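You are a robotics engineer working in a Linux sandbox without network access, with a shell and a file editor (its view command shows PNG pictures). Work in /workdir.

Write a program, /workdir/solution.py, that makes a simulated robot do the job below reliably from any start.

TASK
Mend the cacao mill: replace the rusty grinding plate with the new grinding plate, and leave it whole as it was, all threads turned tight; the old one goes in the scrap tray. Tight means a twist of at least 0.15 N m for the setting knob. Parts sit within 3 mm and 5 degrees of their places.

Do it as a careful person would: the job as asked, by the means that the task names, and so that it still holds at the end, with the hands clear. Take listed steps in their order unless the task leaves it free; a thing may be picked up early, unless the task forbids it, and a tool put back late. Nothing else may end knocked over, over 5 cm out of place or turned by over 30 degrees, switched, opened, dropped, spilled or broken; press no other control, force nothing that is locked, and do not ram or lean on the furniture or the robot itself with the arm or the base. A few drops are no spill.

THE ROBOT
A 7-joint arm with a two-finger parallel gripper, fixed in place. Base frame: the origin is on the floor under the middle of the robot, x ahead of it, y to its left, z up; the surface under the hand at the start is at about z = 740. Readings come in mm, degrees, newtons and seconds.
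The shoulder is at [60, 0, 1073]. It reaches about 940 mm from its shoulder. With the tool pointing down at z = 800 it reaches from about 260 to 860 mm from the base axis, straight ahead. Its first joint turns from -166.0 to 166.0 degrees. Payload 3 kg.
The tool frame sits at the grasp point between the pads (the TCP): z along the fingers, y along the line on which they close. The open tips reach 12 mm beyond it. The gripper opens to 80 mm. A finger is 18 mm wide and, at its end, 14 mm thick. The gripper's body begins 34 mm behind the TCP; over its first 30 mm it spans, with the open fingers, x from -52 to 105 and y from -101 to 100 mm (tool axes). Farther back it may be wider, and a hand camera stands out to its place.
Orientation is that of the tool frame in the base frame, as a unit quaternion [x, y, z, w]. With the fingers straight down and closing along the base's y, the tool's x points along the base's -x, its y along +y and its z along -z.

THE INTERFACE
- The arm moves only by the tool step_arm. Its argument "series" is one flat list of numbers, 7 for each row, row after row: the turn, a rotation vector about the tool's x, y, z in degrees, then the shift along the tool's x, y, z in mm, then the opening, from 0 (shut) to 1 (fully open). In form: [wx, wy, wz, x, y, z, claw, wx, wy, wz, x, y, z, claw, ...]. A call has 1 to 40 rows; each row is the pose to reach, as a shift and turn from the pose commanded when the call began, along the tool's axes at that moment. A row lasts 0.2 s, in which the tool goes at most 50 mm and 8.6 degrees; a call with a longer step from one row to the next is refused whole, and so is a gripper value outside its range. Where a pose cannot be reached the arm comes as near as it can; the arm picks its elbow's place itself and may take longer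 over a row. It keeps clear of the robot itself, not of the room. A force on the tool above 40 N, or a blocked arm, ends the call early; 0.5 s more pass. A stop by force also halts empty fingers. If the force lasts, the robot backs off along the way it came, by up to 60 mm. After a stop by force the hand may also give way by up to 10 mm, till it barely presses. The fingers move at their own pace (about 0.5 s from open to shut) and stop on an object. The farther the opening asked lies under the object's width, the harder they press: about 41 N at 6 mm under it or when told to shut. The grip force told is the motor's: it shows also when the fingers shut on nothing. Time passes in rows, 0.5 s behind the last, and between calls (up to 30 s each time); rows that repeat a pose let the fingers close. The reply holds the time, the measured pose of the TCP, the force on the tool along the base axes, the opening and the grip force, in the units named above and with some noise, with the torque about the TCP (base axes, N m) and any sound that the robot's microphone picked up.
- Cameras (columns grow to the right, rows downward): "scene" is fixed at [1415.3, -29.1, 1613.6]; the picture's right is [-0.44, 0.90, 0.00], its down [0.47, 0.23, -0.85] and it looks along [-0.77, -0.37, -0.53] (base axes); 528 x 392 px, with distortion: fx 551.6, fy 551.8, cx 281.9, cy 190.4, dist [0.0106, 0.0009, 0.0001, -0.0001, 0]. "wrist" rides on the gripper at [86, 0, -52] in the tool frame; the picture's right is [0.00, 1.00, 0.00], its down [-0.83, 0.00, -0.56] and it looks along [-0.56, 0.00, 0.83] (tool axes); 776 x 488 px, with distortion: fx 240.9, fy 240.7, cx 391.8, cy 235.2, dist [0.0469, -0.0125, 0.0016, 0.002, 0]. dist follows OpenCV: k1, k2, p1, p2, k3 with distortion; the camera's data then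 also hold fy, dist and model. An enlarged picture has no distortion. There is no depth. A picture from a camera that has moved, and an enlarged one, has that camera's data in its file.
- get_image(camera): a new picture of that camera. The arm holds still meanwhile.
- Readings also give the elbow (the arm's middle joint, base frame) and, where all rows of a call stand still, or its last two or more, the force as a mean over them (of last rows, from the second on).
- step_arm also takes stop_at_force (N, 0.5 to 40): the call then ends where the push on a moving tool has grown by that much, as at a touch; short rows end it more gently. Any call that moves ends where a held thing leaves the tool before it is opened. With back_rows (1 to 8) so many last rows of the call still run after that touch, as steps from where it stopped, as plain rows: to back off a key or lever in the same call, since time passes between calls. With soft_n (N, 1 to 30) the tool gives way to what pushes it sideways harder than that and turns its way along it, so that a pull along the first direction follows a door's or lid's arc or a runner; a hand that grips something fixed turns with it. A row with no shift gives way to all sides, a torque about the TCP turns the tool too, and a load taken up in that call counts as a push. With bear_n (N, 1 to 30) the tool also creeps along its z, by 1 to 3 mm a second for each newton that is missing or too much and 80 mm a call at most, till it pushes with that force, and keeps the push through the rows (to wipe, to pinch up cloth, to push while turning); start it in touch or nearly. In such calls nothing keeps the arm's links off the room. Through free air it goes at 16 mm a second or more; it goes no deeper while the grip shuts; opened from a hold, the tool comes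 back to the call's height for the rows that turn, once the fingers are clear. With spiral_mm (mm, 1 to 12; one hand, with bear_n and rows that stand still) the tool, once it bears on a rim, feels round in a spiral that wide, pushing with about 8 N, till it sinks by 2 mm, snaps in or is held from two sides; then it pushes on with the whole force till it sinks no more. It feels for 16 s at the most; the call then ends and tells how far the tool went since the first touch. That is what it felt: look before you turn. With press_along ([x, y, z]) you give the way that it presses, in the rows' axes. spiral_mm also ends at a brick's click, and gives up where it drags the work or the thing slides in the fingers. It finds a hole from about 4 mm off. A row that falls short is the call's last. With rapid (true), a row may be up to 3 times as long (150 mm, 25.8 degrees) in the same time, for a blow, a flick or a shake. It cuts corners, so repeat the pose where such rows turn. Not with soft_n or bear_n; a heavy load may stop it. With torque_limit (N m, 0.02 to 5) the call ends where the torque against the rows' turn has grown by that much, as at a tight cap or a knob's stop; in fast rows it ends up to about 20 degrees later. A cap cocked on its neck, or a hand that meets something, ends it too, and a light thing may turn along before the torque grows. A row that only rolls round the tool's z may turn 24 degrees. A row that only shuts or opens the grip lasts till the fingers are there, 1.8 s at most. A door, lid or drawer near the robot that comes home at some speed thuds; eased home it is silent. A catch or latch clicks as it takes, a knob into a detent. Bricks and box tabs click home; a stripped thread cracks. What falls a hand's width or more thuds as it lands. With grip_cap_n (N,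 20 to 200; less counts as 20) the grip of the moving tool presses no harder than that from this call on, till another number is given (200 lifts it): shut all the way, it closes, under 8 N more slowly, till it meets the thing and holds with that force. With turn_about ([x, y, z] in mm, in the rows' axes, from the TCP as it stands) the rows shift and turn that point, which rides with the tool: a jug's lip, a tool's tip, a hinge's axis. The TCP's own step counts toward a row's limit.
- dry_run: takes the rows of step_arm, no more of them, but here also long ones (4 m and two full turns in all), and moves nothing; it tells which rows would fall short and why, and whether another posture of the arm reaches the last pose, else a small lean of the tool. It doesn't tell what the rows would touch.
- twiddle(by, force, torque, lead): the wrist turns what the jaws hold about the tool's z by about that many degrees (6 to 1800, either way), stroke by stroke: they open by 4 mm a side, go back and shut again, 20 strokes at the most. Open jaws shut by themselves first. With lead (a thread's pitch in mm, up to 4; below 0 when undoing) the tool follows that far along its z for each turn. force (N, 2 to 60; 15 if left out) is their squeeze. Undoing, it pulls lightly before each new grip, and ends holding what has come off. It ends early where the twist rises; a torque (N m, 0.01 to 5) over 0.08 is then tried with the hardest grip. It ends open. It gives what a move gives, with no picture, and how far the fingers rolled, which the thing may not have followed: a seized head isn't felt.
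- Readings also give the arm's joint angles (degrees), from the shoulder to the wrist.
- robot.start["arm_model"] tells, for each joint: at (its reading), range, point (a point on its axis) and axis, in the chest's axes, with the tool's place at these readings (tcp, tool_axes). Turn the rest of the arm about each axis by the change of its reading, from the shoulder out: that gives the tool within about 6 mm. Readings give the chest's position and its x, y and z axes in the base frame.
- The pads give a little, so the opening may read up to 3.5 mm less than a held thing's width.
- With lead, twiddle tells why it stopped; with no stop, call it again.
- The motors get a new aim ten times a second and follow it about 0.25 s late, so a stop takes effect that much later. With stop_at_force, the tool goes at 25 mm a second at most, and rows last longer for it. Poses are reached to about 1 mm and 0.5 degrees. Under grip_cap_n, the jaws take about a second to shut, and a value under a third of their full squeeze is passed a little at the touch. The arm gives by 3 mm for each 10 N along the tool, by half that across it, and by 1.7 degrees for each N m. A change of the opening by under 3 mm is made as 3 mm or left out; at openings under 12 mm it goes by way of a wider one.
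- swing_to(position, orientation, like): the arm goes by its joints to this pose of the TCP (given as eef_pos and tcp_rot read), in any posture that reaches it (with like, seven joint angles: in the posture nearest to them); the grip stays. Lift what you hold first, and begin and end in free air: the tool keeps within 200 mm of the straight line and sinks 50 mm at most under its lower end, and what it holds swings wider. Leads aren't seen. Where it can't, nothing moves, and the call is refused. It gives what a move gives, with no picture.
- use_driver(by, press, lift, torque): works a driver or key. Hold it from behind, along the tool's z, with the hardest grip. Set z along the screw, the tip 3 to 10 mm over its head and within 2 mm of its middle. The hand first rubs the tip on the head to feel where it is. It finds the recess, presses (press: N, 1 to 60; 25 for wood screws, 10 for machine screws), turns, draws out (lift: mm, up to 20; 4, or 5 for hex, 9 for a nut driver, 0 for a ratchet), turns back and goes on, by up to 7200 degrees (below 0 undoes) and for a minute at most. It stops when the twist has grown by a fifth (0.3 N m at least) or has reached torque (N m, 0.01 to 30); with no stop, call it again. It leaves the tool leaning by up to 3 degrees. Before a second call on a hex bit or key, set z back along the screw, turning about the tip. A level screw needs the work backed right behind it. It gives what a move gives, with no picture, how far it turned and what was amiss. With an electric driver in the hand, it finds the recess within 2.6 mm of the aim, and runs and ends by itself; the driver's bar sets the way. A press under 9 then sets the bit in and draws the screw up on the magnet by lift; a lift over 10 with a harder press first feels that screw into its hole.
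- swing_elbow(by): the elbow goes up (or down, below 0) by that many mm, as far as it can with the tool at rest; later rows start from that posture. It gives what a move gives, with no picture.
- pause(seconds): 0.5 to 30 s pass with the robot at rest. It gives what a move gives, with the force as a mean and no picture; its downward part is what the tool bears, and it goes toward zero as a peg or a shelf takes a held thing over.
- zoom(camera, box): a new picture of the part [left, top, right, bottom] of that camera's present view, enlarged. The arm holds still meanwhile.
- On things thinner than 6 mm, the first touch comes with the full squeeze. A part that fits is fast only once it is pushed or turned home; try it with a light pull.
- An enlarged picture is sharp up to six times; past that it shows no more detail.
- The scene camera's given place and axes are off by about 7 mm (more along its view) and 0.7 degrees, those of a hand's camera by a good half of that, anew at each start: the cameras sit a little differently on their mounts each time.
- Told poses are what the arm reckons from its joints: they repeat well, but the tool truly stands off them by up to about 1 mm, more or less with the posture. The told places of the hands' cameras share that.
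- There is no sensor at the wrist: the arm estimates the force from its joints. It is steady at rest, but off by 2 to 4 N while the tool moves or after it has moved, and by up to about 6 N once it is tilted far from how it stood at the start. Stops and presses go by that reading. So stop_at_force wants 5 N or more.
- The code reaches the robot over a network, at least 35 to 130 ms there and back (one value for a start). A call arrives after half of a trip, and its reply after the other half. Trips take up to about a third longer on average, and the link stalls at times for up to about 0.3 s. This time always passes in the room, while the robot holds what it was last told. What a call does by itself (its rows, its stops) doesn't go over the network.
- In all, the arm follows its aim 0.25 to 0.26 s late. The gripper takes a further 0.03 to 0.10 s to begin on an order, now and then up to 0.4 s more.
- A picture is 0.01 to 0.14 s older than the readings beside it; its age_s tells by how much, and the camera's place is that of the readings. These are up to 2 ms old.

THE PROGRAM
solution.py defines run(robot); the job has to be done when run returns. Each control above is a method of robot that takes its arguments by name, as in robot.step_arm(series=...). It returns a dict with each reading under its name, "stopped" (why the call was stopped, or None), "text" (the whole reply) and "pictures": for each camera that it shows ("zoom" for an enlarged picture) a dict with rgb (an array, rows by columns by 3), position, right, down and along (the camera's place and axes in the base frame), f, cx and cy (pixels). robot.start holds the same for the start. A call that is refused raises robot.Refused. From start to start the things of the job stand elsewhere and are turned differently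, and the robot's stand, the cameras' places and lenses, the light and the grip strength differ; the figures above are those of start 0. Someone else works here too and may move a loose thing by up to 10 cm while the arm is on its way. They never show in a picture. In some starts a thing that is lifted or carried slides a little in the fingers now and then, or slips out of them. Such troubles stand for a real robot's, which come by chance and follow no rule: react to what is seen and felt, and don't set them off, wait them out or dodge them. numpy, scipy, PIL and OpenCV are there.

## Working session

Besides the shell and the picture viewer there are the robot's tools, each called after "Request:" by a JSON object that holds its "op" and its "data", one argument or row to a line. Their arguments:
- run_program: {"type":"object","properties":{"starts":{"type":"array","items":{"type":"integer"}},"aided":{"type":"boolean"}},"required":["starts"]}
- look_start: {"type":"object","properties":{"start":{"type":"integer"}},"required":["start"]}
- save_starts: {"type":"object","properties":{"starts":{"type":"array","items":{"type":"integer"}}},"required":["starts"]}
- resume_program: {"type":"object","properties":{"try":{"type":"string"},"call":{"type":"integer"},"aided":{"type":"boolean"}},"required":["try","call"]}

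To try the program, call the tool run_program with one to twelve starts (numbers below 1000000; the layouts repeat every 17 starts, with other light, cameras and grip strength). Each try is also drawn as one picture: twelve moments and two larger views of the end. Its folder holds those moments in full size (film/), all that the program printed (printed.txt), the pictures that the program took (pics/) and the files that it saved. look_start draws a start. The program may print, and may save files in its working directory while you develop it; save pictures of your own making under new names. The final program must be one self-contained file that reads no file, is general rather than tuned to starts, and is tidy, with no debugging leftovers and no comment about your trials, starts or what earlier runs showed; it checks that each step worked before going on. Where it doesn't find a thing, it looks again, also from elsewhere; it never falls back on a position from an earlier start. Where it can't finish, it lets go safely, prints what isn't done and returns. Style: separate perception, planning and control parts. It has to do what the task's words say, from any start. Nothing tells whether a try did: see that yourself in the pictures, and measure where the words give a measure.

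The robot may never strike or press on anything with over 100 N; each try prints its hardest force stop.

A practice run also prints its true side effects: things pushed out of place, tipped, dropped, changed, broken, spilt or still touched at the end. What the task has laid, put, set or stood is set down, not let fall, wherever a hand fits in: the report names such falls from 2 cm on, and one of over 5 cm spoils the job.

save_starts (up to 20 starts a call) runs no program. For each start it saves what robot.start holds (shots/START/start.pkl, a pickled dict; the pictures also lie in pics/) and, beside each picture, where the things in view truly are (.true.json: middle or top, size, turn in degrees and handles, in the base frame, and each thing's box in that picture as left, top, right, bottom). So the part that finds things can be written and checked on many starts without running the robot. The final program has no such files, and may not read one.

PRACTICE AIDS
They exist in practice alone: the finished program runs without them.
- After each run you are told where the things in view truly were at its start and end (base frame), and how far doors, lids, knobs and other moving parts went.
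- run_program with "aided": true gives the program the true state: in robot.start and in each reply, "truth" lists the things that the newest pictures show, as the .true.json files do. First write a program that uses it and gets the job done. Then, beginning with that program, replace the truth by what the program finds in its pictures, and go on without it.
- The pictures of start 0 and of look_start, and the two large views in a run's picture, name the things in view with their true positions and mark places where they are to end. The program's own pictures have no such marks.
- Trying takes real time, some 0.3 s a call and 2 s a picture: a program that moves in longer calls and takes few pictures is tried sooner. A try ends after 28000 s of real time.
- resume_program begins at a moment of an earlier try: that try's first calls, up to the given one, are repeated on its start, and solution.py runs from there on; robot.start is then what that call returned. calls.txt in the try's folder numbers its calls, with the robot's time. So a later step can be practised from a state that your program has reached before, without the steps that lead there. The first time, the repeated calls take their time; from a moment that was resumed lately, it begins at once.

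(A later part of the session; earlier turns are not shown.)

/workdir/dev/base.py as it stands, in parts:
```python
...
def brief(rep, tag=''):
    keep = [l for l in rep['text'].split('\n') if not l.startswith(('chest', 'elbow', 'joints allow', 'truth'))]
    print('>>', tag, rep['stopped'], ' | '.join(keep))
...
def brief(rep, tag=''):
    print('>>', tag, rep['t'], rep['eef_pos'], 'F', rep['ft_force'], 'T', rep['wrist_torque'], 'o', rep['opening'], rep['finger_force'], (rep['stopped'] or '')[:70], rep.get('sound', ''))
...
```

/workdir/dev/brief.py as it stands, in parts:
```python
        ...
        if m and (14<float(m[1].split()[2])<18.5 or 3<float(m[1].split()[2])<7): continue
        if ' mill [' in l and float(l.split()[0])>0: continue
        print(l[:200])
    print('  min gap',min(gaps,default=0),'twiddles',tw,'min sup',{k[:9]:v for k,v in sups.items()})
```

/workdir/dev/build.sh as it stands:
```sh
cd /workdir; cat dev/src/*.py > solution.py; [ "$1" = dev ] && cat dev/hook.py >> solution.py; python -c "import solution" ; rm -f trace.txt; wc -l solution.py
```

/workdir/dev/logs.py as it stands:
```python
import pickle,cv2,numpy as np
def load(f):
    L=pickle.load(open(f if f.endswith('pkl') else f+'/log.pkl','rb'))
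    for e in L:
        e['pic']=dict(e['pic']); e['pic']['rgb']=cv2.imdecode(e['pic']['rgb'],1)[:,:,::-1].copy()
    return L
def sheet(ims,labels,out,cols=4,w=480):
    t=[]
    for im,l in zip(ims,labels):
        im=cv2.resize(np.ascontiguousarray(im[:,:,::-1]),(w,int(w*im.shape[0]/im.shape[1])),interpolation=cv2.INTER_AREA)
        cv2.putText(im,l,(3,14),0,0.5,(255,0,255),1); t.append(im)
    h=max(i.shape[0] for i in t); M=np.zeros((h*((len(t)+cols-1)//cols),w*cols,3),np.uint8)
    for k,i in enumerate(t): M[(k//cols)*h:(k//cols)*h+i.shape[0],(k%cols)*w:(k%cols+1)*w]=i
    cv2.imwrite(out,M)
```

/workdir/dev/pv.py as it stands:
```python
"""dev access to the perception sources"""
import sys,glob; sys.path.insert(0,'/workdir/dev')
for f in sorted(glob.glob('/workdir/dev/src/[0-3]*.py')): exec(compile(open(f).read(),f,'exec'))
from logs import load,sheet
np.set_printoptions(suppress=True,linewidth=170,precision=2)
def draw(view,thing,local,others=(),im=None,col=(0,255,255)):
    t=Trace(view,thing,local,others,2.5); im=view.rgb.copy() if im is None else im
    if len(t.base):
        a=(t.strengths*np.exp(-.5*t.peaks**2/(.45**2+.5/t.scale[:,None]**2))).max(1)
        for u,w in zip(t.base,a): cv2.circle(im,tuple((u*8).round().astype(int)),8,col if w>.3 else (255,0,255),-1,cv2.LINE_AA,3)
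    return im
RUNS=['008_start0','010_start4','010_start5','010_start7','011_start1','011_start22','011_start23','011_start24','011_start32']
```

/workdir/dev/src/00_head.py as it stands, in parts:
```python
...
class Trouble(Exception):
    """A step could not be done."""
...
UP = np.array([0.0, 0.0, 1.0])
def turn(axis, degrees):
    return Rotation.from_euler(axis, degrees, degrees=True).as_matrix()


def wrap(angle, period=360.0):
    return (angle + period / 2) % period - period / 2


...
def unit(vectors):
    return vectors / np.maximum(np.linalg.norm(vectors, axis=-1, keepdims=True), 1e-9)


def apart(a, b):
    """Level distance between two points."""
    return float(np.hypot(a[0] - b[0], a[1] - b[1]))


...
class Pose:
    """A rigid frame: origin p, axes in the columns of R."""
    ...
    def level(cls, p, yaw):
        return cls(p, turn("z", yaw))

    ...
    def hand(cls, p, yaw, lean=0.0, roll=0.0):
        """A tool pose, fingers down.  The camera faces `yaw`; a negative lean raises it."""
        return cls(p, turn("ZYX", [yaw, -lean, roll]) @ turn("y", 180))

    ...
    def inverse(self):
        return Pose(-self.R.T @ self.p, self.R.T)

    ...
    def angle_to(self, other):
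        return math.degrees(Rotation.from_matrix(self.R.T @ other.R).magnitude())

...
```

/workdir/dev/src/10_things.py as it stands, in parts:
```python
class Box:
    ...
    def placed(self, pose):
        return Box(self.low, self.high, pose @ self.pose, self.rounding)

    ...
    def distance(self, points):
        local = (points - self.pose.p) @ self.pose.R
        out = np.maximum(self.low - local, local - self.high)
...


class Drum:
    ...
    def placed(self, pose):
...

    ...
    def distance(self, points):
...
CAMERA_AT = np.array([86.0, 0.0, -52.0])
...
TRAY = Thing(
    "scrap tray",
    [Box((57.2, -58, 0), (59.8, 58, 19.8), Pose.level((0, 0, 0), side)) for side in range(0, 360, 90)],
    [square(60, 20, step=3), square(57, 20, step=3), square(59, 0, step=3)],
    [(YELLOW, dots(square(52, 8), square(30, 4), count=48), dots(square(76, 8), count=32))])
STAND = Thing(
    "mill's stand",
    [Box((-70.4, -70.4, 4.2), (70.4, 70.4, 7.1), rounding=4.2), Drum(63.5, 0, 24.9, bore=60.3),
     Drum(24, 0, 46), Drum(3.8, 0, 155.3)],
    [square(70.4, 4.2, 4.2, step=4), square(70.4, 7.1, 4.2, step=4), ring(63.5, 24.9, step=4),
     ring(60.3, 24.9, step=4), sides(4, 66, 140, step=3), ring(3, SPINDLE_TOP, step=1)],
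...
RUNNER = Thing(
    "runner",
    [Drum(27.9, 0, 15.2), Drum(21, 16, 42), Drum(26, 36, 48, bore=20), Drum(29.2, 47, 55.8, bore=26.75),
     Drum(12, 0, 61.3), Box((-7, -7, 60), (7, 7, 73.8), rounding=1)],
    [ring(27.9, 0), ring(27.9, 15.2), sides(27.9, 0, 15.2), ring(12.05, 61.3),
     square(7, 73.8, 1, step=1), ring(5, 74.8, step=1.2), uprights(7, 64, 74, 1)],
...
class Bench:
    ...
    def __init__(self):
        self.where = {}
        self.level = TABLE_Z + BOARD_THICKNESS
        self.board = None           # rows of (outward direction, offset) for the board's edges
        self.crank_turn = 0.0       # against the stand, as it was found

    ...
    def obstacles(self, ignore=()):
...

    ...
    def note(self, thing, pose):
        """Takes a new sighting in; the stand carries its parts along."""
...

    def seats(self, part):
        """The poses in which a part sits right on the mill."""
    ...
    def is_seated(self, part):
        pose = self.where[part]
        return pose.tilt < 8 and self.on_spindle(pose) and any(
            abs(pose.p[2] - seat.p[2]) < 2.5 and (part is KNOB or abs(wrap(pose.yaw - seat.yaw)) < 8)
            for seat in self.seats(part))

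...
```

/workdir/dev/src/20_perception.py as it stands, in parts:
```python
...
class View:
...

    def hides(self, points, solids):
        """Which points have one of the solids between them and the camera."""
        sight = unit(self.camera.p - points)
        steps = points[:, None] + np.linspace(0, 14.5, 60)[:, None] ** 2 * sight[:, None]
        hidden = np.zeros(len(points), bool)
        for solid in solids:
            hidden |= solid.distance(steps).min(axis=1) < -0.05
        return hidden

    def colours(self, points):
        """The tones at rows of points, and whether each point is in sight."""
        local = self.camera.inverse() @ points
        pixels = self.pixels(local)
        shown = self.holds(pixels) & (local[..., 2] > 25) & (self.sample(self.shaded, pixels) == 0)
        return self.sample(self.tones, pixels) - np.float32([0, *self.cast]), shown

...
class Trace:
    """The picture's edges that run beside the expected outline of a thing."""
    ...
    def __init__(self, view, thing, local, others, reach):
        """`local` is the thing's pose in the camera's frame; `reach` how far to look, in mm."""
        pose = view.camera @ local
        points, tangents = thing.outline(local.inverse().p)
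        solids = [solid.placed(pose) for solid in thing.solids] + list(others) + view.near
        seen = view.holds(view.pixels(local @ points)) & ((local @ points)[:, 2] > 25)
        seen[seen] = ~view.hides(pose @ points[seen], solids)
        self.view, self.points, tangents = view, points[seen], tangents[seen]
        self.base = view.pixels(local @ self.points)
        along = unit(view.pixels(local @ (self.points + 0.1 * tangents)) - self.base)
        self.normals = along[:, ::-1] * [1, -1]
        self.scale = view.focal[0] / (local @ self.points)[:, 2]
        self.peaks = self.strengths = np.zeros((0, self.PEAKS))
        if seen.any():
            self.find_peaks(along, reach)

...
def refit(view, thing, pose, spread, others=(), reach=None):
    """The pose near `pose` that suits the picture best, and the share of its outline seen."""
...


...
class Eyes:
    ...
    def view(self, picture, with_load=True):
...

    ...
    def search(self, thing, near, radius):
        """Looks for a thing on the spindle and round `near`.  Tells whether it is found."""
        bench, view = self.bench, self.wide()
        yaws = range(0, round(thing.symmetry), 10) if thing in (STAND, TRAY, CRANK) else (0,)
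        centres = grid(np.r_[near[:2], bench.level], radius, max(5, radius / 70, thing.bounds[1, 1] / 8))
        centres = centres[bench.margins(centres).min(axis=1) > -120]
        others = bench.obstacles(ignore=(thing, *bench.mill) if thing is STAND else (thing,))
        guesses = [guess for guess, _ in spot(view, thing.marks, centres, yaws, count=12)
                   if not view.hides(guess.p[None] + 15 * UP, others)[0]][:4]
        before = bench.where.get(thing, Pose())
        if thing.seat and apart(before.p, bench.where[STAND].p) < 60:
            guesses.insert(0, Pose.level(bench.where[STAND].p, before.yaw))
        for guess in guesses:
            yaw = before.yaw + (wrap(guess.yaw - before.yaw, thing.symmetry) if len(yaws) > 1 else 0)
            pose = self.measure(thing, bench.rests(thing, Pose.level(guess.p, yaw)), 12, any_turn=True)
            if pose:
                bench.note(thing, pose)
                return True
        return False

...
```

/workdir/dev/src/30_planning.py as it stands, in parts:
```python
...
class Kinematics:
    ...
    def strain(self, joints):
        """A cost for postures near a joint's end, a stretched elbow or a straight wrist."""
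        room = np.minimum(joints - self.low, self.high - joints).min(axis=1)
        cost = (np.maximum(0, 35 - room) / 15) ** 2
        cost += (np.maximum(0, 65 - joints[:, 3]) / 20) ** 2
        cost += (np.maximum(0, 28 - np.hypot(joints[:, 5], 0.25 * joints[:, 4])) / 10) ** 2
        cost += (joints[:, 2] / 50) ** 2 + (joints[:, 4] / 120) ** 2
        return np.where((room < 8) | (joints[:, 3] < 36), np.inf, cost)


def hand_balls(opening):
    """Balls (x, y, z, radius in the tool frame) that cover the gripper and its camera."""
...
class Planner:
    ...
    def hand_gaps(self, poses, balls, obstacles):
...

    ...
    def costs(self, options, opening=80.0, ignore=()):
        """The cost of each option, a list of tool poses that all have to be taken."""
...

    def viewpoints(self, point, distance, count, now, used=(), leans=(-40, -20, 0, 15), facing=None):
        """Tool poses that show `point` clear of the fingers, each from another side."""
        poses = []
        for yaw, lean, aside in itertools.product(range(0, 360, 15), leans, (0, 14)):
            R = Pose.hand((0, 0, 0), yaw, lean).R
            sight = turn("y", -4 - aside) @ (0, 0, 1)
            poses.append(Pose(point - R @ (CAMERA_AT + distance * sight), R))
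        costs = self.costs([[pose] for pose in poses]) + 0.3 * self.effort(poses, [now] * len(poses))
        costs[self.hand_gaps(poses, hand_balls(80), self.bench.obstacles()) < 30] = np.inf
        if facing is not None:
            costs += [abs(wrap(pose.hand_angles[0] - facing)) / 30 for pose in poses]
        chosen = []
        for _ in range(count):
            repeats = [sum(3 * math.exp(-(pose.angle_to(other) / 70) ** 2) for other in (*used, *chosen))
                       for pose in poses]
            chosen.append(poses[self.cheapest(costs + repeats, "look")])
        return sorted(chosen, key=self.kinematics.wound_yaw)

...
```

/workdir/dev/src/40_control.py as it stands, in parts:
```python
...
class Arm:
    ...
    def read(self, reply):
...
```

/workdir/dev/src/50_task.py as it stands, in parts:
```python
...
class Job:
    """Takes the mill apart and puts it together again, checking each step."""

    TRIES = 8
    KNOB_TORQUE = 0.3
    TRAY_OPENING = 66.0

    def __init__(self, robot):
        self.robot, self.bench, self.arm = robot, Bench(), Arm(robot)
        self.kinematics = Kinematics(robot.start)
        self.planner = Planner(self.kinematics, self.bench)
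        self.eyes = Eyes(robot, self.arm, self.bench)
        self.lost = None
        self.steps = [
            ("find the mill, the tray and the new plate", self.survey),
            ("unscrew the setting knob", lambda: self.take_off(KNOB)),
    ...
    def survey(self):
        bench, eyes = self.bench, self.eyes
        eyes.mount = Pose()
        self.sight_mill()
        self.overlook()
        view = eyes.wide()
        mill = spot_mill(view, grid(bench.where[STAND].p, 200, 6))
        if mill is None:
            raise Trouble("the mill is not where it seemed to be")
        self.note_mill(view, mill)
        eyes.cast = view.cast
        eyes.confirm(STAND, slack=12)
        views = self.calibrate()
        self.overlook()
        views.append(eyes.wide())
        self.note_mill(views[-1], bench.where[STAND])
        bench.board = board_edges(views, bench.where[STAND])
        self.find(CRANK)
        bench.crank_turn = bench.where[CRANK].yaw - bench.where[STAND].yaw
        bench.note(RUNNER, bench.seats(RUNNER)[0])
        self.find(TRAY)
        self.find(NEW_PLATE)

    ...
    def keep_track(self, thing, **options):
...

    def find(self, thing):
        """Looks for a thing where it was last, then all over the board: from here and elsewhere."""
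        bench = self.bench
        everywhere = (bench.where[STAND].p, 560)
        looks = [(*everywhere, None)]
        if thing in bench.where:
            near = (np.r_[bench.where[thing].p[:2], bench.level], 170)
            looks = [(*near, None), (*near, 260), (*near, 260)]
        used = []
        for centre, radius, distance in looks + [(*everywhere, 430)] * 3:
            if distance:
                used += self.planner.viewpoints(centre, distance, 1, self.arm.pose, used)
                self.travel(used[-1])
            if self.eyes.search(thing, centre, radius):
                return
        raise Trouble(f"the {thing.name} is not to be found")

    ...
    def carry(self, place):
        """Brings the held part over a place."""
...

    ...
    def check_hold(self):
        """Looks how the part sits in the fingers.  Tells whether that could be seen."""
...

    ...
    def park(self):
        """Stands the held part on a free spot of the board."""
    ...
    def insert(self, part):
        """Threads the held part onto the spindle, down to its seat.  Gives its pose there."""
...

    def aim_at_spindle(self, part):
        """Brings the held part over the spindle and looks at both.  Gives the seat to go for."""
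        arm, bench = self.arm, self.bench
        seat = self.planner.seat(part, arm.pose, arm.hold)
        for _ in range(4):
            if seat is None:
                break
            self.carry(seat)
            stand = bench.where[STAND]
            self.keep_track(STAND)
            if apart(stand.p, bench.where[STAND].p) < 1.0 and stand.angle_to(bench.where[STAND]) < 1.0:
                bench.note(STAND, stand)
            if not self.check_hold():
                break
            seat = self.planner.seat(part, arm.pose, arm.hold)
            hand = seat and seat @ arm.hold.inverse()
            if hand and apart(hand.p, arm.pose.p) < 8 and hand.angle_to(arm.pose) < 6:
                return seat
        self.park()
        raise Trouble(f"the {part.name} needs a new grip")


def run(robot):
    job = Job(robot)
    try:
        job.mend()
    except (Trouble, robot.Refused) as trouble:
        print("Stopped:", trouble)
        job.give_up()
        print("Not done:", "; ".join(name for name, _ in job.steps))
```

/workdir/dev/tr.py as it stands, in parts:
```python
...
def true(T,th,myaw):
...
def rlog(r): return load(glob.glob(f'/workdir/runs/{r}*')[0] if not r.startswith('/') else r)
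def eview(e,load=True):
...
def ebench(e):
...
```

View /tmp/s.png

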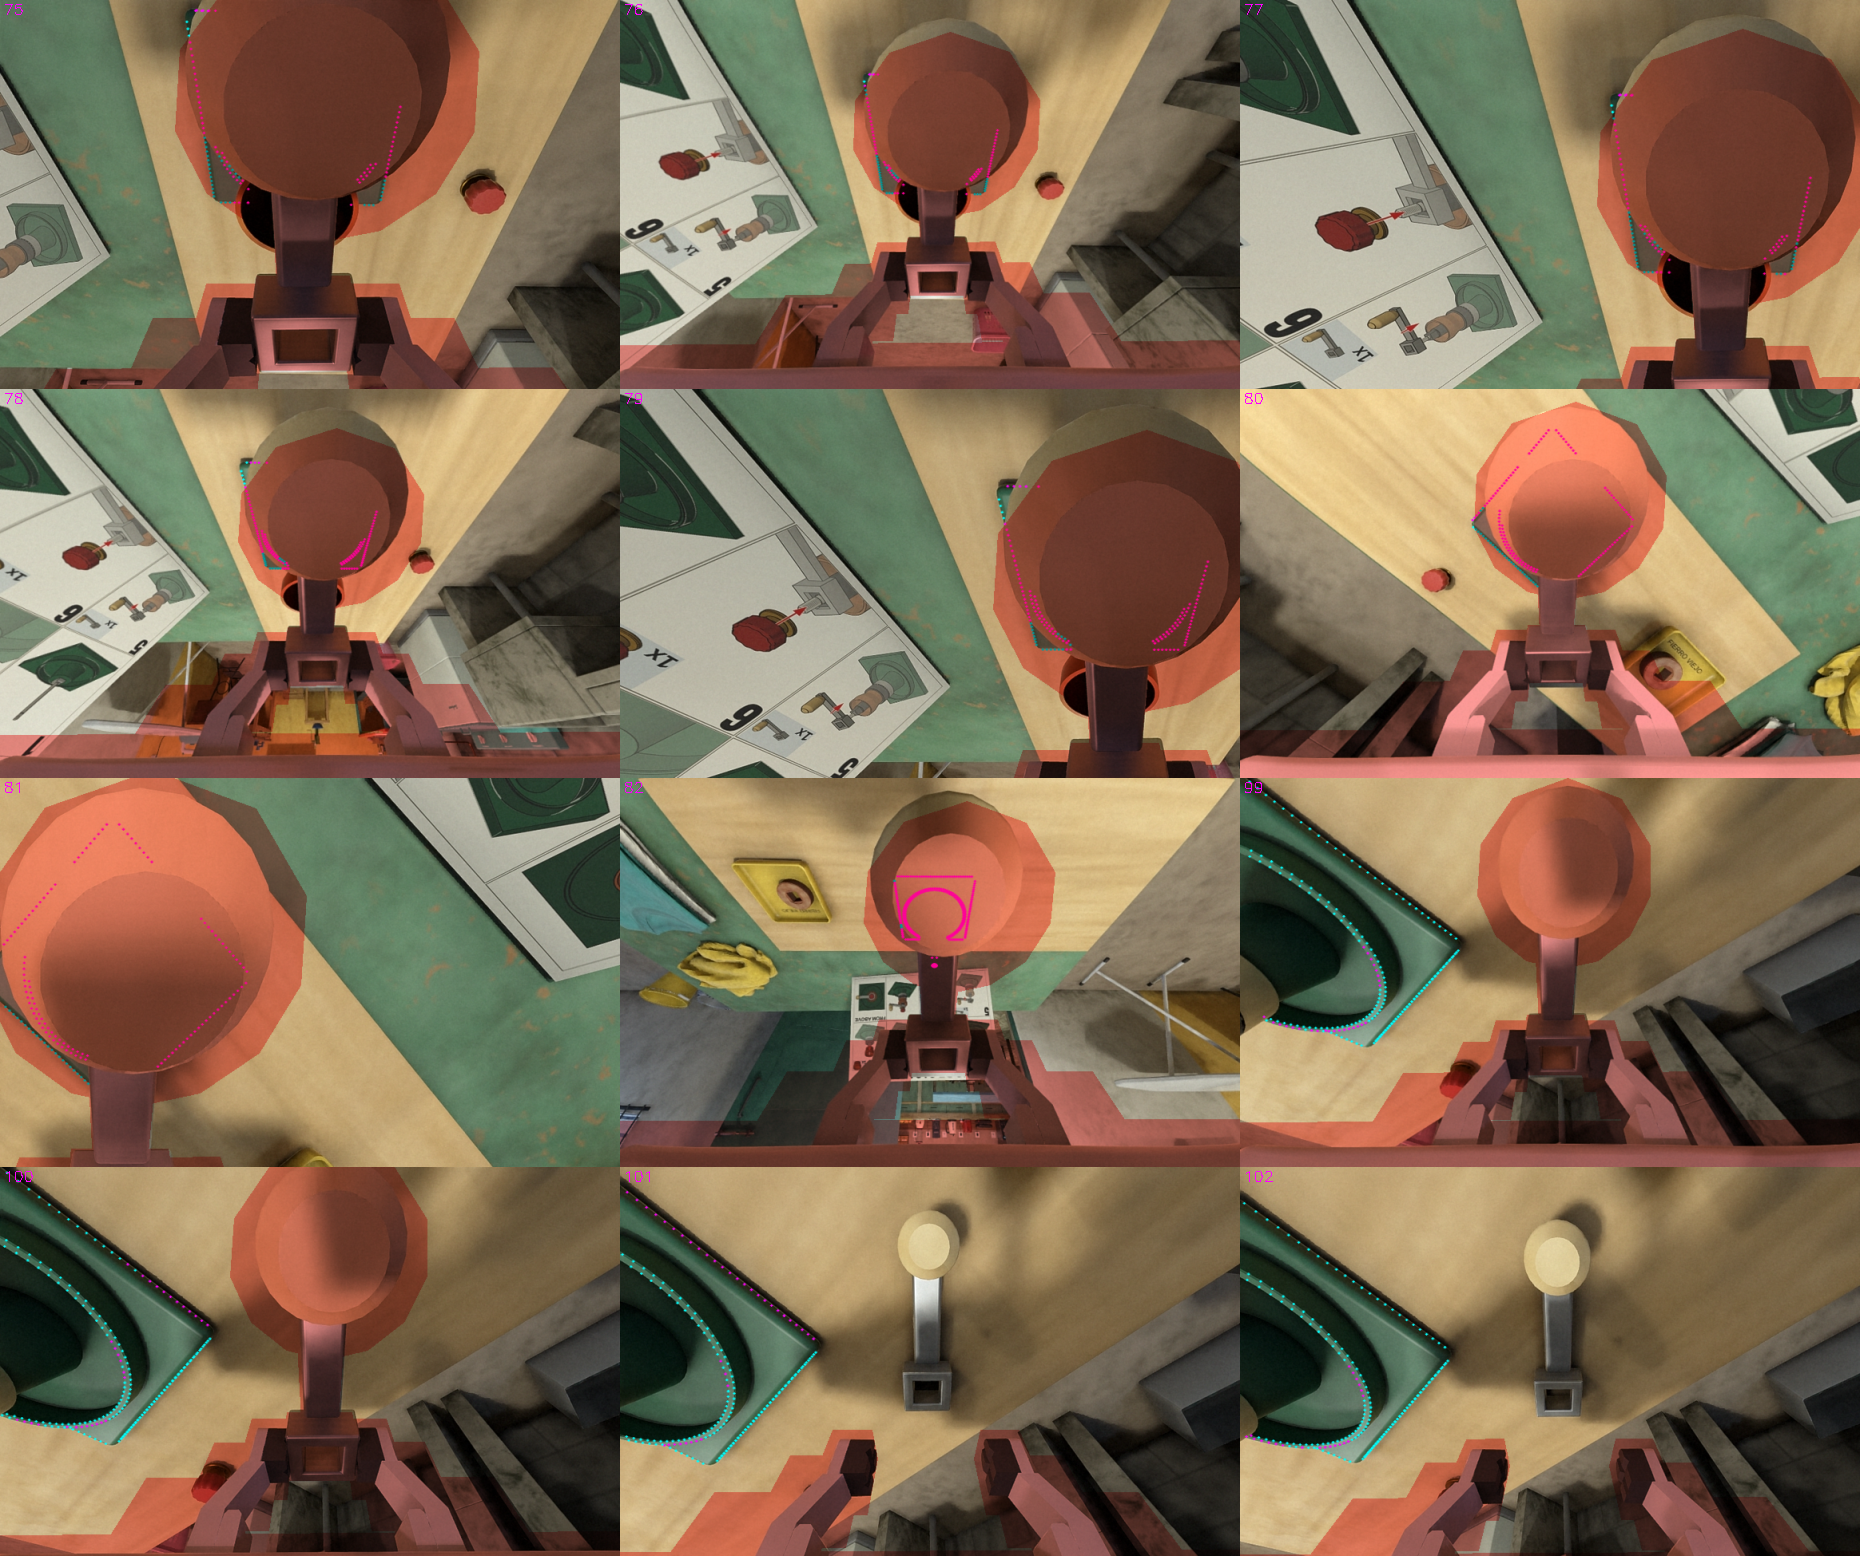

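```bash
cd /workdir && python - <<'E'
p='dev/src/20_perception.py'; s=open(p).read()
old=s[s.index('    def hides(self'):s.index('    def colours(self')]
new='''    def hides(self, points, solids):
        """Which points have the hand or one of the solids between them and the camera."""
        sight = (self.camera.p - points)[:, None]
        by_point = points[:, None] + np.linspace(0, 14.5, 60)[:, None] ** 2 * unit(sight)
        by_camera = self.camera.p - np.linspace(0, 0.5, 25)[:, None] * sight
        hidden = np.zeros(len(points), bool)
        for solid in (*solids, *self.near):
            hidden[~hidden] = solid.distance(by_point[~hidden]).min(axis=1) < -0.05
        for solid in self.near:
            hidden[~hidden] = solid.distance(by_camera[~hidden]).min(axis=1) < 1.0
        return hidden

'''
s=s.replace(old,new)
s=s.replace("solids = [solid.placed(pose) for solid in thing.solids] + list(others) + view.near","solids = [*thing.placed(pose), *others]")
s=s.replace('''            guesses.insert(0, Pose.level(bench.where[STAND].p, before.yaw))
''','''            guesses.insert(0, Pose.level(bench.where[STAND].p, before.yaw))
        elif thing in (STAND, TRAY) and thing in bench.where:
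            guesses.insert(0, before)
''')
open(p,'w').write(s)
p='dev/src/30_planning.py'; s=open(p).read()
s=s.replace("(joints[:, 3] < 36)","(joints[:, 3] < 31)")
old=s[s.index('    def viewpoints(self'):s.index('        costs = self.costs([[pose] for pose in poses]) + 0.3')]
new='''    def viewpoints(self, point, distance, count, now, used=(), leans=(-40, -20, 0, 15),
                   facing=None, loaded=False):
        """Tool poses that show `point` clear of the fingers and their load, each from another side."""
        sights = ((-14, 30), (-14, -30)) if loaded else ((-4, 0), (-18, 0))
        poses = []
        for yaw, lean, angles in itertools.product(range(0, 360, 15), leans, sights):
            R = Pose.hand((0, 0, 0), yaw, lean).R
            poses.append(Pose(point - R @ (CAMERA_AT + distance * turn("yx", angles) @ UP), R))
'''
s=s.replace(old,new)
s=s.replace("costs[self.hand_gaps(poses, hand_balls(80), self.bench.obstacles()) < 30] = np.inf","costs[self.hand_gaps(poses, hand_balls(80), self.bench.obstacles()) < 30 + 70 * loaded] = np.inf")
open(p,'w').write(s)
p='dev/src/50_task.py'; s=open(p).read()
s=s.replace("used += self.planner.viewpoints(centre, distance, 1, self.arm.pose, used)","used += self.planner.viewpoints(centre, distance + 50 * loaded, 1, self.arm.pose, used,\n                                                loaded=loaded)")
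s=s.replace("        used = []\n        for centre","        used, loaded = [], self.arm.held is not None\n        for centre")
open(p,'w').write(s)
E
cat > /tmp/a.py <<'E'
import sys,time; sys.path.insert(0,'/workdir/dev')
from tr import *
import re
for r in ('015','016_start22','016_start24','016_start1'):
  L=rlog(r)
  for k,e in enumerate(L):
    if e['held'] and e['held'][0]=='crank' and 'dist' not in e['pic'] or (e['held'] and e['held'][0]=='crank' and not np.any(e['pic'].get('dist',[0]))):
        v=eview(e); b=ebench(e); P=true(e['truth'],STAND,0)
        if apart(e['p'],P.p)>12: continue
        others=b.obstacles(ignore=(STAND,))
        Q,s=refit(v,STAND,b.where[STAND],(6,6,0,0,0,7),others,reach=9.6); print(r,k,e['tag'],Q.p-P.p,round(wrap(Q.yaw-P.yaw,90),1),round(s,2),len(Trace(v,STAND,v.camera.inverse()@P,others,2).base), b.where[STAND].p-P.p)
E
python /tmp/a.py
```

```text
015 33 t355 [-0.38  0.73  0.42] 0.4 0.64 100 [-0.33  0.36  0.42]
015 65 t594 [-0.99  1.02  0.42] 0.4 0.82 29 [-0.48  0.69  0.42]
015 66 t594 [-1.31  0.9   0.42] 0.5 0.81 30 [-0.48  0.69  0.42]
016_start22 33 t358 [ 0.54 -2.58  0.21] 0.3 0.59 56 [ 0.66 -1.7   0.21]
016_start22 75 t640 [ 0.66 -0.7   0.21] 0.2 0.0 0 [ 0.66 -0.7   0.21]
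016_start22 77 t640 [ 0.66 -0.7   0.21] 0.2 0.0 0 [ 0.66 -0.7   0.21]
016_start22 97 t688 [ 0.66 -0.7   0.21] 0.2 0.0 0 [ 0.66 -0.7   0.21]
016_start22 98 t688 [ 0.66 -0.7   0.21] 0.2 0.0 0 [ 0.66 -0.7   0.21]
016_start22 105 t734 [ 0.66 -0.7   0.21] 0.2 0.0 0 [ 0.66 -0.7   0.21]
016_start22 107 t734 [ 0.66 -0.7   0.21] 0.2 0.0 0 [ 0.66 -0.7   0.21]
016_start22 129 t784 [ 0.66 -0.7   0.21] 0.2 0.0 3 [ 0.66 -0.7   0.21]
016_start22 130 t784 [ 0.66 -0.7   0.21] 0.2 0.0 3 [ 0.66 -0.7   0.21]
016_start22 137 t834 [ 0.66 -0.7   0.21] 0.2 0.0 0 [ 0.66 -0.7   0.21]
016_start22 139 t834 [ 0.66 -0.7   0.21] 0.2 0.0 0 [ 0.66 -0.7   0.21]
016_start22 159 t882 [ 0.66 -0.7   0.21] 0.2 0.0 0 [ 0.66 -0.7   0.21]
016_start22 161 t882 [ 0.66 -0.7   0.21] 0.2 0.0 0 [ 0.66 -0.7   0.21]
016_start22 182 t931 [ 0.66 -0.7   0.21] 0.2 0.0 0 [ 0.66 -0.7   0.21]
016_start22 183 t931 [ 0.66 -0.7   0.21] 0.2 0.0 0 [ 0.66 -0.7   0.21]
016_start22 190 t981 [ 0.66 -0.7   0.21] 0.2 0.0 0 [ 0.66 -0.7   0.21]
016_start22 192 t981 [ 0.66 -0.7   0.21] 0.2 0.0 0 [ 0.66 -0.7   0.21]
016_start24 32 t349 [-0.16  0.34  0.64] 0.2 0.64 107 [-0.15  0.5   0.64]
016_start24 70 t595 [-0.23 -0.09  0.64] 0.3 0.67 43 [-0.15 -0.5   0.64]
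016_start24 71 t595 [ 0.12 -0.33  0.64] 0.3 0.65 43 [-0.15 -0.5   0.64]
016_start1 33 t363 [-0.69 -0.58  0.3 ] 0.0 0.0 14 [-0.69 -0.58  0.3 ]
016_start1 71 t608 [-0.99 -0.69  0.3 ] 0.1 0.77 309 [-0.69 -0.58  0.3 ]
016_start1 72 t608 [-0.69 -0.58  0.3 ] 0.0 0.0 14 [-0.69 -0.58  0.3 ]
```

```bash
cd /workdir && python - <<'E'
p='dev/src/50_task.py'; s=open(p).read()
old=s[s.index('    def aim_at_spindle'):s.index('def run(robot)')]
new='''    def aim_at_spindle(self, part):
        """Brings the held part over the spindle and looks at both.  Gives the seat to go for."""
        arm, bench = self.arm, self.bench
        seat, stand = self.planner.seat(part, arm.pose, arm.hold), bench.where[STAND]
        for attempt in range(4):
            if seat is None:
                break
            self.carry(seat)
            if attempt == 0:
                self.keep_track(STAND)
            if apart(stand.p, bench.where[STAND].p) < 1.0 and stand.angle_to(bench.where[STAND]) < 1.0:
                bench.note(STAND, stand)
            if not self.check_hold():
                break
            seat = self.planner.seat(part, arm.pose, arm.hold)
            hand = seat and seat @ arm.hold.inverse()
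            if hand and apart(hand.p, arm.pose.p) < 8 and hand.angle_to(arm.pose) < 6:
                return seat
        self.park()
        raise Trouble(f"the {part.name} needs a new grip")


'''
s=s.replace(old,new)
s=s.replace("    TRAY_OPENING = 66.0\n","    TRAY_OPENING = 66.0\n    DRAG = 1.5      # how far the tightening knob takes the crank round with it\n")
s=s.replace('''        bench.note(RUNNER, bench.seats(RUNNER)[0])
        self.find(TRAY)''','''        bench.note(RUNNER, bench.seats(RUNNER)[0])
        bench.crank_turn += self.DRAG
        self.find(TRAY)''')
open(p,'w').write(s)
p='dev/src/10_things.py'; s=open(p).read()
s=s.replace("abs(wrap(pose.yaw - seat.yaw)) < 8)","abs(wrap(pose.yaw - seat.yaw)) < 4)")
s=s.replace("# against the stand, as it was found","# how the crank is to stand against the stand")
open(p,'w').write(s)
E
sh dev/build.sh dev
```

```text
1722 solution.py
```

Request:
{"op": "run_program", "data": {
  "starts": [22,23,3,9],
  "aided": true
}}

```text
start 22: the program ran to its end; ended at 927 s after 430 calls; force stops 0; side effects: none; picture: runs/017_start22/film.png
truly, at the start (base frame, mm): grinding plate middle [650.0, 492.0, 758.0], turned 13.0 degrees; mill runner middle [517.0, 655.0, 851.0], turned -90.0 degrees; copper hopper middle [517.0, 655.0, 850.0], turned -90.0 degrees; mill crank middle [517.0, 615.0, 898.0], turned -90.0 degrees; setting knob middle [517.0, 655.0, 905.0], turned -90.0 degrees; rusty grinding plate middle [517.0, 655.0, 806.0], turned -90.0 degrees; scrap top [477.0, 375.0, 756.0], turned -90.0 degrees; folded teal t-shirt middle [463.0, 82.0, 771.0], turned -89.0 degrees; folded white t-shirt middle [461.0, 85.0, 750.0], turned -91.0 degrees
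truly, at the end (base frame, mm): grinding plate middle [519.0, 651.0, 806.0], turned 177.0 degrees; mill runner middle [518.0, 651.0, 851.0], turned -89.0 degrees; copper hopper middle [518.0, 651.0, 850.0], turned -89.0 degrees; mill crank middle [517.0, 612.0, 899.0], turned -91.0 degrees; setting knob middle [519.0, 651.0, 904.0], turned -114.0 degrees; rusty grinding plate middle [477.0, 390.0, 764.0], turned -160.0 degrees; scrap top [477.0, 375.0, 756.0], turned -90.0 degrees; cacao mill stand middle [519.0, 651.0, 830.0], turned -92.0 degrees; cacao mill work board middle [477.0, 655.0, 746.0], turned -90.0 degrees; scrap tray middle [477.0, 375.0, 762.0], turned -90.0 degrees
Done: find the mill, the tray and the new plate
Done: unscrew the setting knob
Done: take off the crank
Done: take off the runner and hopper
Done: put the rusty plate in the scrap tray
Done: fit the new plate
Done: fit the runner and hopper
Done: fit the crank
Done: screw the setting knob tight
Done: see that the rusty plate is still in the tray

start 23: the program ran to its end; ended at 791 s after 358 calls; force stops 0; side effects: none; picture: runs/017_start23/film.png
truly, at the start (base frame, mm): grinding plate middle [462.0, 527.0, 760.0], turned -168.0 degrees; mill runner middle [699.0, 409.0, 851.0], turned 135.0 degrees; copper hopper middle [699.0, 409.0, 850.0], turned 135.0 degrees; mill crank middle [670.0, 437.0, 898.0], turned 135.0 degrees; setting knob middle [699.0, 409.0, 905.0], turned 135.0 degrees; rusty grinding plate middle [699.0, 409.0, 806.0], turned 135.0 degrees; scrap top [529.0, 635.0, 756.0], turned 135.0 degrees; yellow t-shirt middle [169.0, 665.0, 768.0], its own corners (two of the hem, then the upper outer ends) [[226.0, 697.0, 742.0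], [144.0, 739.0, 742.0], [104.0, 736.0, 741.0], [258.0, 638.0, 741.0]], the middle of its top edge [84.0, 610.0, 742.0], 20% lying open
truly, at the end (base frame, mm): grinding plate middle [699.0, 409.0, 806.0], turned 135.0 degrees; mill runner middle [699.0, 409.0, 851.0], turned 136.0 degrees; copper hopper middle [699.0, 409.0, 850.0], turned 136.0 degrees; mill crank middle [672.0, 437.0, 899.0], turned 134.0 degrees; setting knob middle [699.0, 409.0, 904.0], turned -41.0 degrees; rusty grinding plate middle [518.0, 647.0, 764.0], turned 160.0 degrees; scrap top [529.0, 635.0, 756.0], turned 135.0 degrees; leaflet middle [479.0, 147.0, 873.0], turned 143.0 degrees; cacao mill stand middle [699.0, 409.0, 830.0], turned 135.0 degrees; cacao mill work board middle [727.0, 437.0, 746.0], turned 135.0 degrees
Done: find the mill, the tray and the new plate
Done: unscrew the setting knob
Done: take off the crank
Done: take off the runner and hopper
Done: put the rusty plate in the scrap tray
Done: fit the new plate
Done: fit the runner and hopper
Done: fit the crank
Done: screw the setting knob tight
Done: see that the rusty plate is still in the tray

start 3: the program ran to its end; ended at 819 s after 369 calls; force stops 0; side effects: none; picture: runs/017_start3/film.png
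truly, at the start (base frame, mm): grinding plate middle [693.0, 25.0, 760.0], turned 136.0 degrees; mill runner middle [793.0, 133.0, 851.0], turned -135.0 degrees; copper hopper middle [793.0, 133.0, 850.0], turned -135.0 degrees; mill crank middle [765.0, 105.0, 898.0], turned -135.0 degrees; setting knob middle [793.0, 133.0, 905.0], turned -135.0 degrees; rusty grinding plate middle [793.0, 133.0, 806.0], turned -135.0 degrees; scrap top [567.0, -37.0, 756.0], turned -135.0 degrees; folded teal t-shirt middle [350.0, -234.0, 771.0], turned -134.0 degrees; folded white t-shirt middle [351.0, -230.0, 750.0], turned -136.0 degrees
truly, at the end (base frame, mm): grinding plate middle [794.0, 133.0, 806.0], turned 135.0 degrees; mill runner middle [794.0, 132.0, 851.0], turned -132.0 degrees; copper hopper middle [794.0, 132.0, 850.0], turned -132.0 degrees; mill crank middle [767.0, 104.0, 899.0], turned -134.0 degrees; setting knob middle [794.0, 133.0, 904.0], turned -103.0 degrees; rusty grinding plate middle [580.0, -26.0, 764.0], turned 170.0 degrees; scrap top [567.0, -37.0, 756.0], turned -135.0 degrees; cacao mill stand middle [794.0, 133.0, 830.0], turned -135.0 degrees; cacao mill work board middle [765.0, 161.0, 746.0], turned -135.0 degrees; leaflet middle [899.0, -109.0, 873.0], turned -136.0 degrees
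Done: find the mill, the tray and the new plate
Done: unscrew the setting knob
Done: take off the crank
Done: take off the runner and hopper
Done: put the rusty plate in the scrap tray
Done: fit the new plate
Done: fit the runner and hopper
Done: fit the crank
Done: screw the setting knob tight
Done: see that the rusty plate is still in the tray

start 9: the program ran to its end; ended at 845 s after 392 calls; force stops 0; side effects: none; picture: runs/017_start9/film.png
truly, at the start (base frame, mm): grinding plate middle [687.0, -93.0, 760.0], turned 46.0 degrees; mill runner middle [793.0, 133.0, 851.0], turned -135.0 degrees; copper hopper middle [793.0, 133.0, 850.0], turned -135.0 degrees; mill crank middle [765.0, 105.0, 898.0], turned -135.0 degrees; setting knob middle [793.0, 133.0, 905.0], turned -135.0 degrees; rusty grinding plate middle [793.0, 133.0, 806.0], turned -135.0 degrees; scrap top [567.0, -37.0, 756.0], turned -135.0 degrees; folded teal t-shirt middle [350.0, -234.0, 771.0], turned -134.0 degrees; folded white t-shirt middle [351.0, -230.0, 750.0], turned -136.0 degrees
truly, at the end (base frame, mm): grinding plate middle [793.0, 134.0, 806.0], turned 45.0 degrees; mill runner middle [793.0, 133.0, 851.0], turned -133.0 degrees; copper hopper middle [793.0, 133.0, 850.0], turned -133.0 degrees; mill crank middle [766.0, 105.0, 899.0], turned -135.0 degrees; setting knob middle [793.0, 133.0, 904.0], turned -105.0 degrees; rusty grinding plate middle [579.0, -25.0, 764.0], turned 170.0 degrees; scrap top [567.0, -37.0, 756.0], turned -135.0 degrees; cacao mill stand middle [793.0, 133.0, 830.0], turned -135.0 degrees; cacao mill work board middle [765.0, 161.0, 746.0], turned -135.0 degrees; leaflet middle [998.0, -9.0, 873.0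], turned -137.0 degrees
Done: find the mill, the tray and the new plate
Done: unscrew the setting knob
Setback: the crank slipped out of the fingers
Done: take off the crank
Done: take off the runner and hopper
Done: put the rusty plate in the scrap tray
Done: fit the new plate
Done: fit the runner and hopper
Done: fit the crank
Done: screw the setting knob tight
Done: see that the rusty plate is still in the tray
```

```bash
cd /workdir && python dev/brief.py 017 | cut -c1-170 | head -120
```

```text
== 017_start22
   0.0 mill [512. 644. 752.] 0 crank -85 leaflet (array([735.3, 590.2, 740.4]), 97) [-0.5 -2.3]
   9.7   measure mill's stand err [ 3.4 -0.5 -0. ] yaw -0.3 tilt 0/0 sup 0.62 #1
  33.2 calibrated [-2.4 -2.8 -3.8] [-0.2  0.3 -0. ] err [ 0.7 -1.7  0.2] yaw 0.1 tilt 0/0 752.231018101663 0.6533298534153693
  41.0   measure scrap tray NONE true [477.0, 375.0, 762.0] yaw -90.0 tilt 0 sup 0.15 #14
 371.5   measure crank err [ 0.4 -2.3  0.3] yaw -1.2 tilt 0/0 sup 0.67 #36
 406.5   held runner err [ 0.7 -1.2  1. ] yaw -0.5 tilt 0/0 ('slid', array([1.8, 0. , 4.6]), 0.0) sup 0.84 #41
 465.1   measure new plate err [ 0.1 -2.4  0.7] yaw 0.0 tilt 21/21 sup 0.86 #49
 514.1 INSERT new plate
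 541.1   feel False [-0.6  0.8  8.5] [-0.3  2.  -3.9]
 546.1   spiral [517.1 654.3 814.6] stopped in row 10: it sank and bears again, or is held from two sides; the commanded pose is now the measured one
 550.8   measure new plate err [ 0.  -2.4  0.8] yaw 0.1 tilt 0/0 sup 0.93 #60
 576.3 INSERT runner
 601.4   feel False [ 0.   0.8 20.4] [ 1.7  2.3 -4.2]
 614.6   spiral [517.2 652.8 890.5] stopped in row 10: it sank and bears again, or is held from two sides; the commanded pose is now the measured one
 643.7 INSERT crank
 649.2   measure mill's stand NONE true [517.0, 654.0, 830.0] yaw -90.0 tilt 0 sup 0.00 #71
 649.2 FIND mill's stand
 649.2   measure mill's stand NONE true [517.0, 654.0, 830.0] yaw -90.0 tilt 0 sup 0.00 #73
 649.2   measure mill's stand NONE true [517.0, 654.0, 830.0] yaw -90.0 tilt 0 sup 0.16 #74
 649.2   measure mill's stand NONE true [517.0, 654.0, 830.0] yaw -90.0 tilt 0 sup 0.08 #75
 670.1   spiral [517.  655.3 889.5] stopped in row 10: it sank and bears again, or is held from two sides; the commanded pose is now the measured one
 698.8 INSERT setting knob
 927.4 END 66.360110868
  min gap 76 twiddles 14 min sup {"mill's st": 0.62, 'crank': 0.6, 'scrap tra': 0.59, 'new plate': 0.76, 'setting k': 0.67, 'runner': 0.76, 'rusty pla': 0.81, 'hopper': 0
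== 017_start23
   0.0 mill [704. 404. 752.] 50 crank 85 leaflet (array([547.1, 221. , 740.9]), -37) [-2.4 -2.1]
  13.3   measure mill's stand err [ 2.7 -1.6 -0. ] yaw -0.8 tilt 0/0 sup 0.51 #1
  45.1 calibrated [-3.5  2.  -7.7] [-0.4  0.4 -0.8] err [-0.6  0.3  0.3] yaw -0.0 tilt 0/0 752.3322705976616 0.7230226629154335
 437.1 INSERT new plate
 484.0 INSERT runner
 526.0 INSERT crank
 562.5 INSERT setting knob
 791.4 END 56.983635178
  min gap 65 twiddles 13 min sup {"mill's st": 0.51, 'crank': 0.62, 'scrap tra': 0.55, 'new plate': 0.72, 'setting k': 0.66, 'runner': 0.71, 'rusty pla': 0.77, 'hopper': 
== 017_start3
   0.0 mill [788. 104. 752.] 40 crank -165 leaflet (array([834.9, -71.8, 740.4]), 45) [0.9 3.3]
  10.4   measure mill's stand err [-2.4  4.5  0. ] yaw -0.5 tilt 0/0 sup 0.63 #1
  32.5 calibrated [0.5 1.1 9.1] [ 0.1 -0.  -0.4] err [0.9 1.3 0.9] yaw -0.2 tilt 0/0 752.898462548565 0.6626233422513975
  39.6   measure scrap tray err [ 0.   3.  -1.6] yaw -0.1 tilt 0/0 sup 0.54 #14
  39.6   measure new plate err [0.  2.9 0.1] yaw 0.0 tilt 0/0 sup 0.78 #16
 451.1 INSERT new plate
 498.2 INSERT runner
 512.4   feel False [-0.3 -0.3 82.3] [ 0.3  0.5 -0.4]
 519.5   spiral [793.8 133.8 890.2] stopped in row 10: it sank and bears again, or is held from two sides; the commanded pose is now the measured one
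 544.9 INSERT crank
 567.6   spiral [794.5 133.6 890.2] stopped in row 10: it sank and bears again, or is held from two sides; the commanded pose is now the measured one
 591.0 INSERT setting knob
 817.2   measure scrap tray err [-0.4  2.4 -2.8] yaw -0.1 tilt 0/0 sup 0.60 #80
 817.2   measure rusty plate err [-0.4  3.  -1.1] yaw -0.0 tilt 0/0 sup 0.81 #81
 819.3 END 57.717111087
  min gap 86 twiddles 14 min sup {"mill's st": 0.61, 'crank': 0.73, 'scrap tra': 0.54, 'new plate': 0.78, 'setting k': 0.65, 'runner': 0.73, 'rusty pla': 0.81, 'hopper': 
== 017_start9
   0.0 mill [800. 140. 752.] 50 crank -180 leaflet (array([936.4,  60.7, 741.5]), 43) [ 2.9 -2.7]
  10.4   measure mill's stand err [-2.6 -0.8  0. ] yaw 0.3 tilt 0/0 sup 0.73 #1
  32.9 calibrated [4.  0.2 1.1] [-0.2 -0.   0. ] err [0.7 0.3 0.7] yaw 0.3 tilt 0/0 752.6943696665122 0.6917167741161677
  40.1   measure crank err [0.7 0.5 2.7] yaw 0.7 tilt 2/2 sup 0.70 #12
 350.1    !! stopped in row 14: the held thing left the tool; the commanded pose is now the measured one [] [633.5, 172.8, 822.1] [1.3, 0.6, 1.7] [11.7, 31.6, 5.6, 113.0,
 350.1 TROUBLE ('the crank slipped out of the fingers',)
 350.1 BACK_OFF
 352.9 FIND crank
 458.1   held rusty plate err [ 0.3  0.1 -0.3] yaw -0.7 tilt 0/2 ('slid', array([-4.2,  0. ,  3.3]), 3.3) sup 0.87 #51
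 483.9 INSERT new plate
 515.7   measure runner err [0.8 0.6 1.3] yaw 2.3 tilt 0/0 sup 0.75 #59
 530.4 INSERT runner
 577.6 INSERT crank
 620.6 INSERT setting knob
 845.2 END 65.747604685
  min gap 87 twiddles 14 min sup {"mill's st": 0.68, 'crank': 0.7, 'scrap tra': 0.56, 'new plate': 0.76, 'setting k': 0.68, 'runner': 0.73, 'rusty pla': 0.78, 'hopper': 0
```

```bash
cd /workdir; cat > dev/moves.py <<'E'
"""when the stand moved, and how the parts ended against it"""
import sys,glob,pickle,numpy as np
for d in sorted(sum((glob.glob(f'/workdir/runs/{a}*') for a in sys.argv[1:]),[])):
    L=pickle.load(open(d+'/log.pkl','rb')); last=None; out=[]
    for k,e in enumerate(L):
        t=e['truth'].get('cacao mill stand')
        if not t: continue
        v=np.r_[t['centre'][:2],t['yaw']]
        if last is not None and (v!=last).any(): out.append(f"#{k} {e['tag']} {((v-last+180)%360-180).astype(int).tolist()}")
        last=v
    print(d.split('/')[-1],'; '.join(out))
E
python dev/moves.py 016 017; sed -n '/698.8 INSERT/,$p' runs/017_start22/trace.txt | cut -c1-150; sed -n '/ 339.* PARK/,/ 395/p' runs/017_start9/trace.txt | head -0; grep -n -A12 "slipped" runs/017_start9/trace.txt | cut -c1-160
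```

```text
016_start1 
016_start22 #49 t471 [0, -1, 0]
016_start24 #44 t427 [0, 1, 0]
017_start22 #45 t445 [0, -1, 0]; #91 t864 [0, -1, 0]; #93 t922 [2, -2, -2]
017_start23 
017_start3 #44 t416 [1, 0, 0]
017_start9 
 698.8 INSERT setting knob
 702.9   at [516.7 651.2 958.4] [30. -0. -0.] q [52. 60.  8. 41. -7. 79. 27.] gap 145
 702.9   measure mill's stand err [ 0.2 -1.6  0.2] yaw 0.1 tilt 0/0 sup 0.75 #84
 702.9   held setting knob err [ 0.6 -0.1  0.3] yaw -0.0 tilt 0/0 ('slid', array([-0.1, -0. ,  0.1]), 0.0) sup 0.74 #85
 713.2   feel False [0.4 1.4 4.8] [3.1 3.2 1. ]
 720.9   measure setting knob err [ 0.7 -1.9  0.8] yaw 0.0 tilt 0/0 sup 0.73 #86
 742.6   twiddle 360  [517.7 653.3 920.9] [ 0.1  0.1 -0.7] [54. 62.  3. 44. -3. 74. 51.]
 749.0   measure setting knob err [ 0.6 -1.7  0.6] yaw 0.0 tilt 0/0 sup 0.74 #87
 771.6   twiddle 360  [517.6 653.2 919.3] [-0.   0.1 -0.8] [54. 62.  2. 43. -2. 75. 51.]
 777.9   measure setting knob err [ 0.6 -1.7  0.3] yaw -0.0 tilt 0/0 sup 0.73 #88
 798.3   twiddle 360  [518.  653.3 918.3] [ 0.2 -0.4  0.9] [54. 62.  2. 43. -2. 75. 51.]
 804.8   measure setting knob err [ 0.7 -1.9  1.2] yaw 0.0 tilt 0/0 sup 0.72 #89
 830.0   twiddle 360  [518.2 653.2 917.4] [-0.3 -0.2  0.3] [54. 62.  3. 43. -2. 75. 51.]
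 836.1   measure setting knob err [ 1.1 -1.8  0.9] yaw 0.0 tilt 0/0 sup 0.70 #90
 857.6   twiddle 360  [517.8 653.2 917.4] [-0.8 -1.7  0.9] [54. 62.  2. 44. -2. 74. 51.]
 863.9   measure setting knob err [ 1.4 -1.1  0.9] yaw 0.0 tilt 0/0 sup 0.70 #91
 889.0   twiddle 360  [520.2 654.6 915.7] [-0.4 -2.   0.2] [54. 64.  2. 40. -2. 76. 50.]
 895.3   measure setting knob err [ 1.3 -1.1  0.6] yaw 0.0 tilt 0/0 sup 0.69 #92
 919.1   twiddle 360 the twist at the wrist rose to the torque asked for [517.9 650.7 913.2] [-0.3 -0.8  0.3] [54. 61.  2. 46. -2. 73. 56.]
 922.4   measure setting knob err [-0.1 -1.   0.7] yaw 0.0 tilt 0/0 sup 0.67 #93
 925.2   at [ 476.9  628.9 1109.2] [30.  0.  0.] q [53. 45.  7. 46. -5. 89. 28.] gap 288
 925.2   measure scrap tray err [ 1.1 -2.2 -0.7] yaw 0.1 tilt 0/0 sup 0.60 #94
 925.2   measure rusty plate err [ 1.  -1.9 -0.2] yaw -0.2 tilt 0/0 sup 0.81 #95
 927.4   at [ 477.   628.8 1109.1] [30.  0.  0.] q [53. 45.  7. 46. -5. 89. 28.] gap 289
 927.4 END 66.360110868
53: 350.1 TROUBLE ('the crank slipped out of the fingers',)
54- 350.1 BACK_OFF 
55- 352.9 FIND crank
56- 352.9   measure crank err [ 1.   0.1 -0.4] yaw 0.2 tilt 0/0 sup 0.72 #34
57- 352.9 FETCH crank
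58- 358.6   at [647.3 171.7 822.1] [40. -0.  0.] q [ 10.  32.   6. 113.  -6.  35. -20.] gap 102
59- 358.6   measure crank err [ 1.4  0.3 -0.6] yaw -0.2 tilt 0/0 sup 0.77 #35
60- 365.4   feel True [-0.2  0.4  0.2] [ 0.5 -2.5  2. ]
61- 367.4   measure crank err [ 1.6  0.6 -0.3] yaw -0.5 tilt 0/0 sup 0.73 #36
62- 374.2   shut 29.7 [-0.4  0.1  0.9]
63- 376.6   held crank err [0.8 0.6 0.6] yaw -0.5 tilt 1/0 ('slid', array([ 0.8,  0. , -0.9]), 0.0) sup 0.78 #37
64- 376.6 PARK 
65- 378.5   at [633.9 173.2 822.4] [40. -0.  0.] q [ 11.  31.   6. 116.  -6.  34. -19.] gap 113
```

```bash
cd /workdir && sed -i 's/DRAG = 1.5 /DRAG = 0.7 /' dev/src/50_task.py && sh dev/build.sh dev && python - <<'E'
p='/workdir/dev/brief.py'; s=open(p).read()
s=s.replace("if ' mill [' in l and float(l.split()[0])>0: continue","if ' mill [' in l or 'INSERT' in l or 'END' in l or ('measure' in l and float(l.split()[0])<60 and ('scrap' in l or 'stand err' in l)): continue\n        l=l.replace('; the commanded pose is now the measured one','').replace('stopped in row 10: it sank and bears again, or is held from two sides','sank')")
s=s.replace(">2.2 or",">2.8 or")
s=s.replace("{k[:9]:v for k,v in sups.items()}","' '.join(f'{k[:5]} {v}' for k,v in sups.items())")
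open(p,'w').write(s)
E
```

```text
1722 solution.py
```

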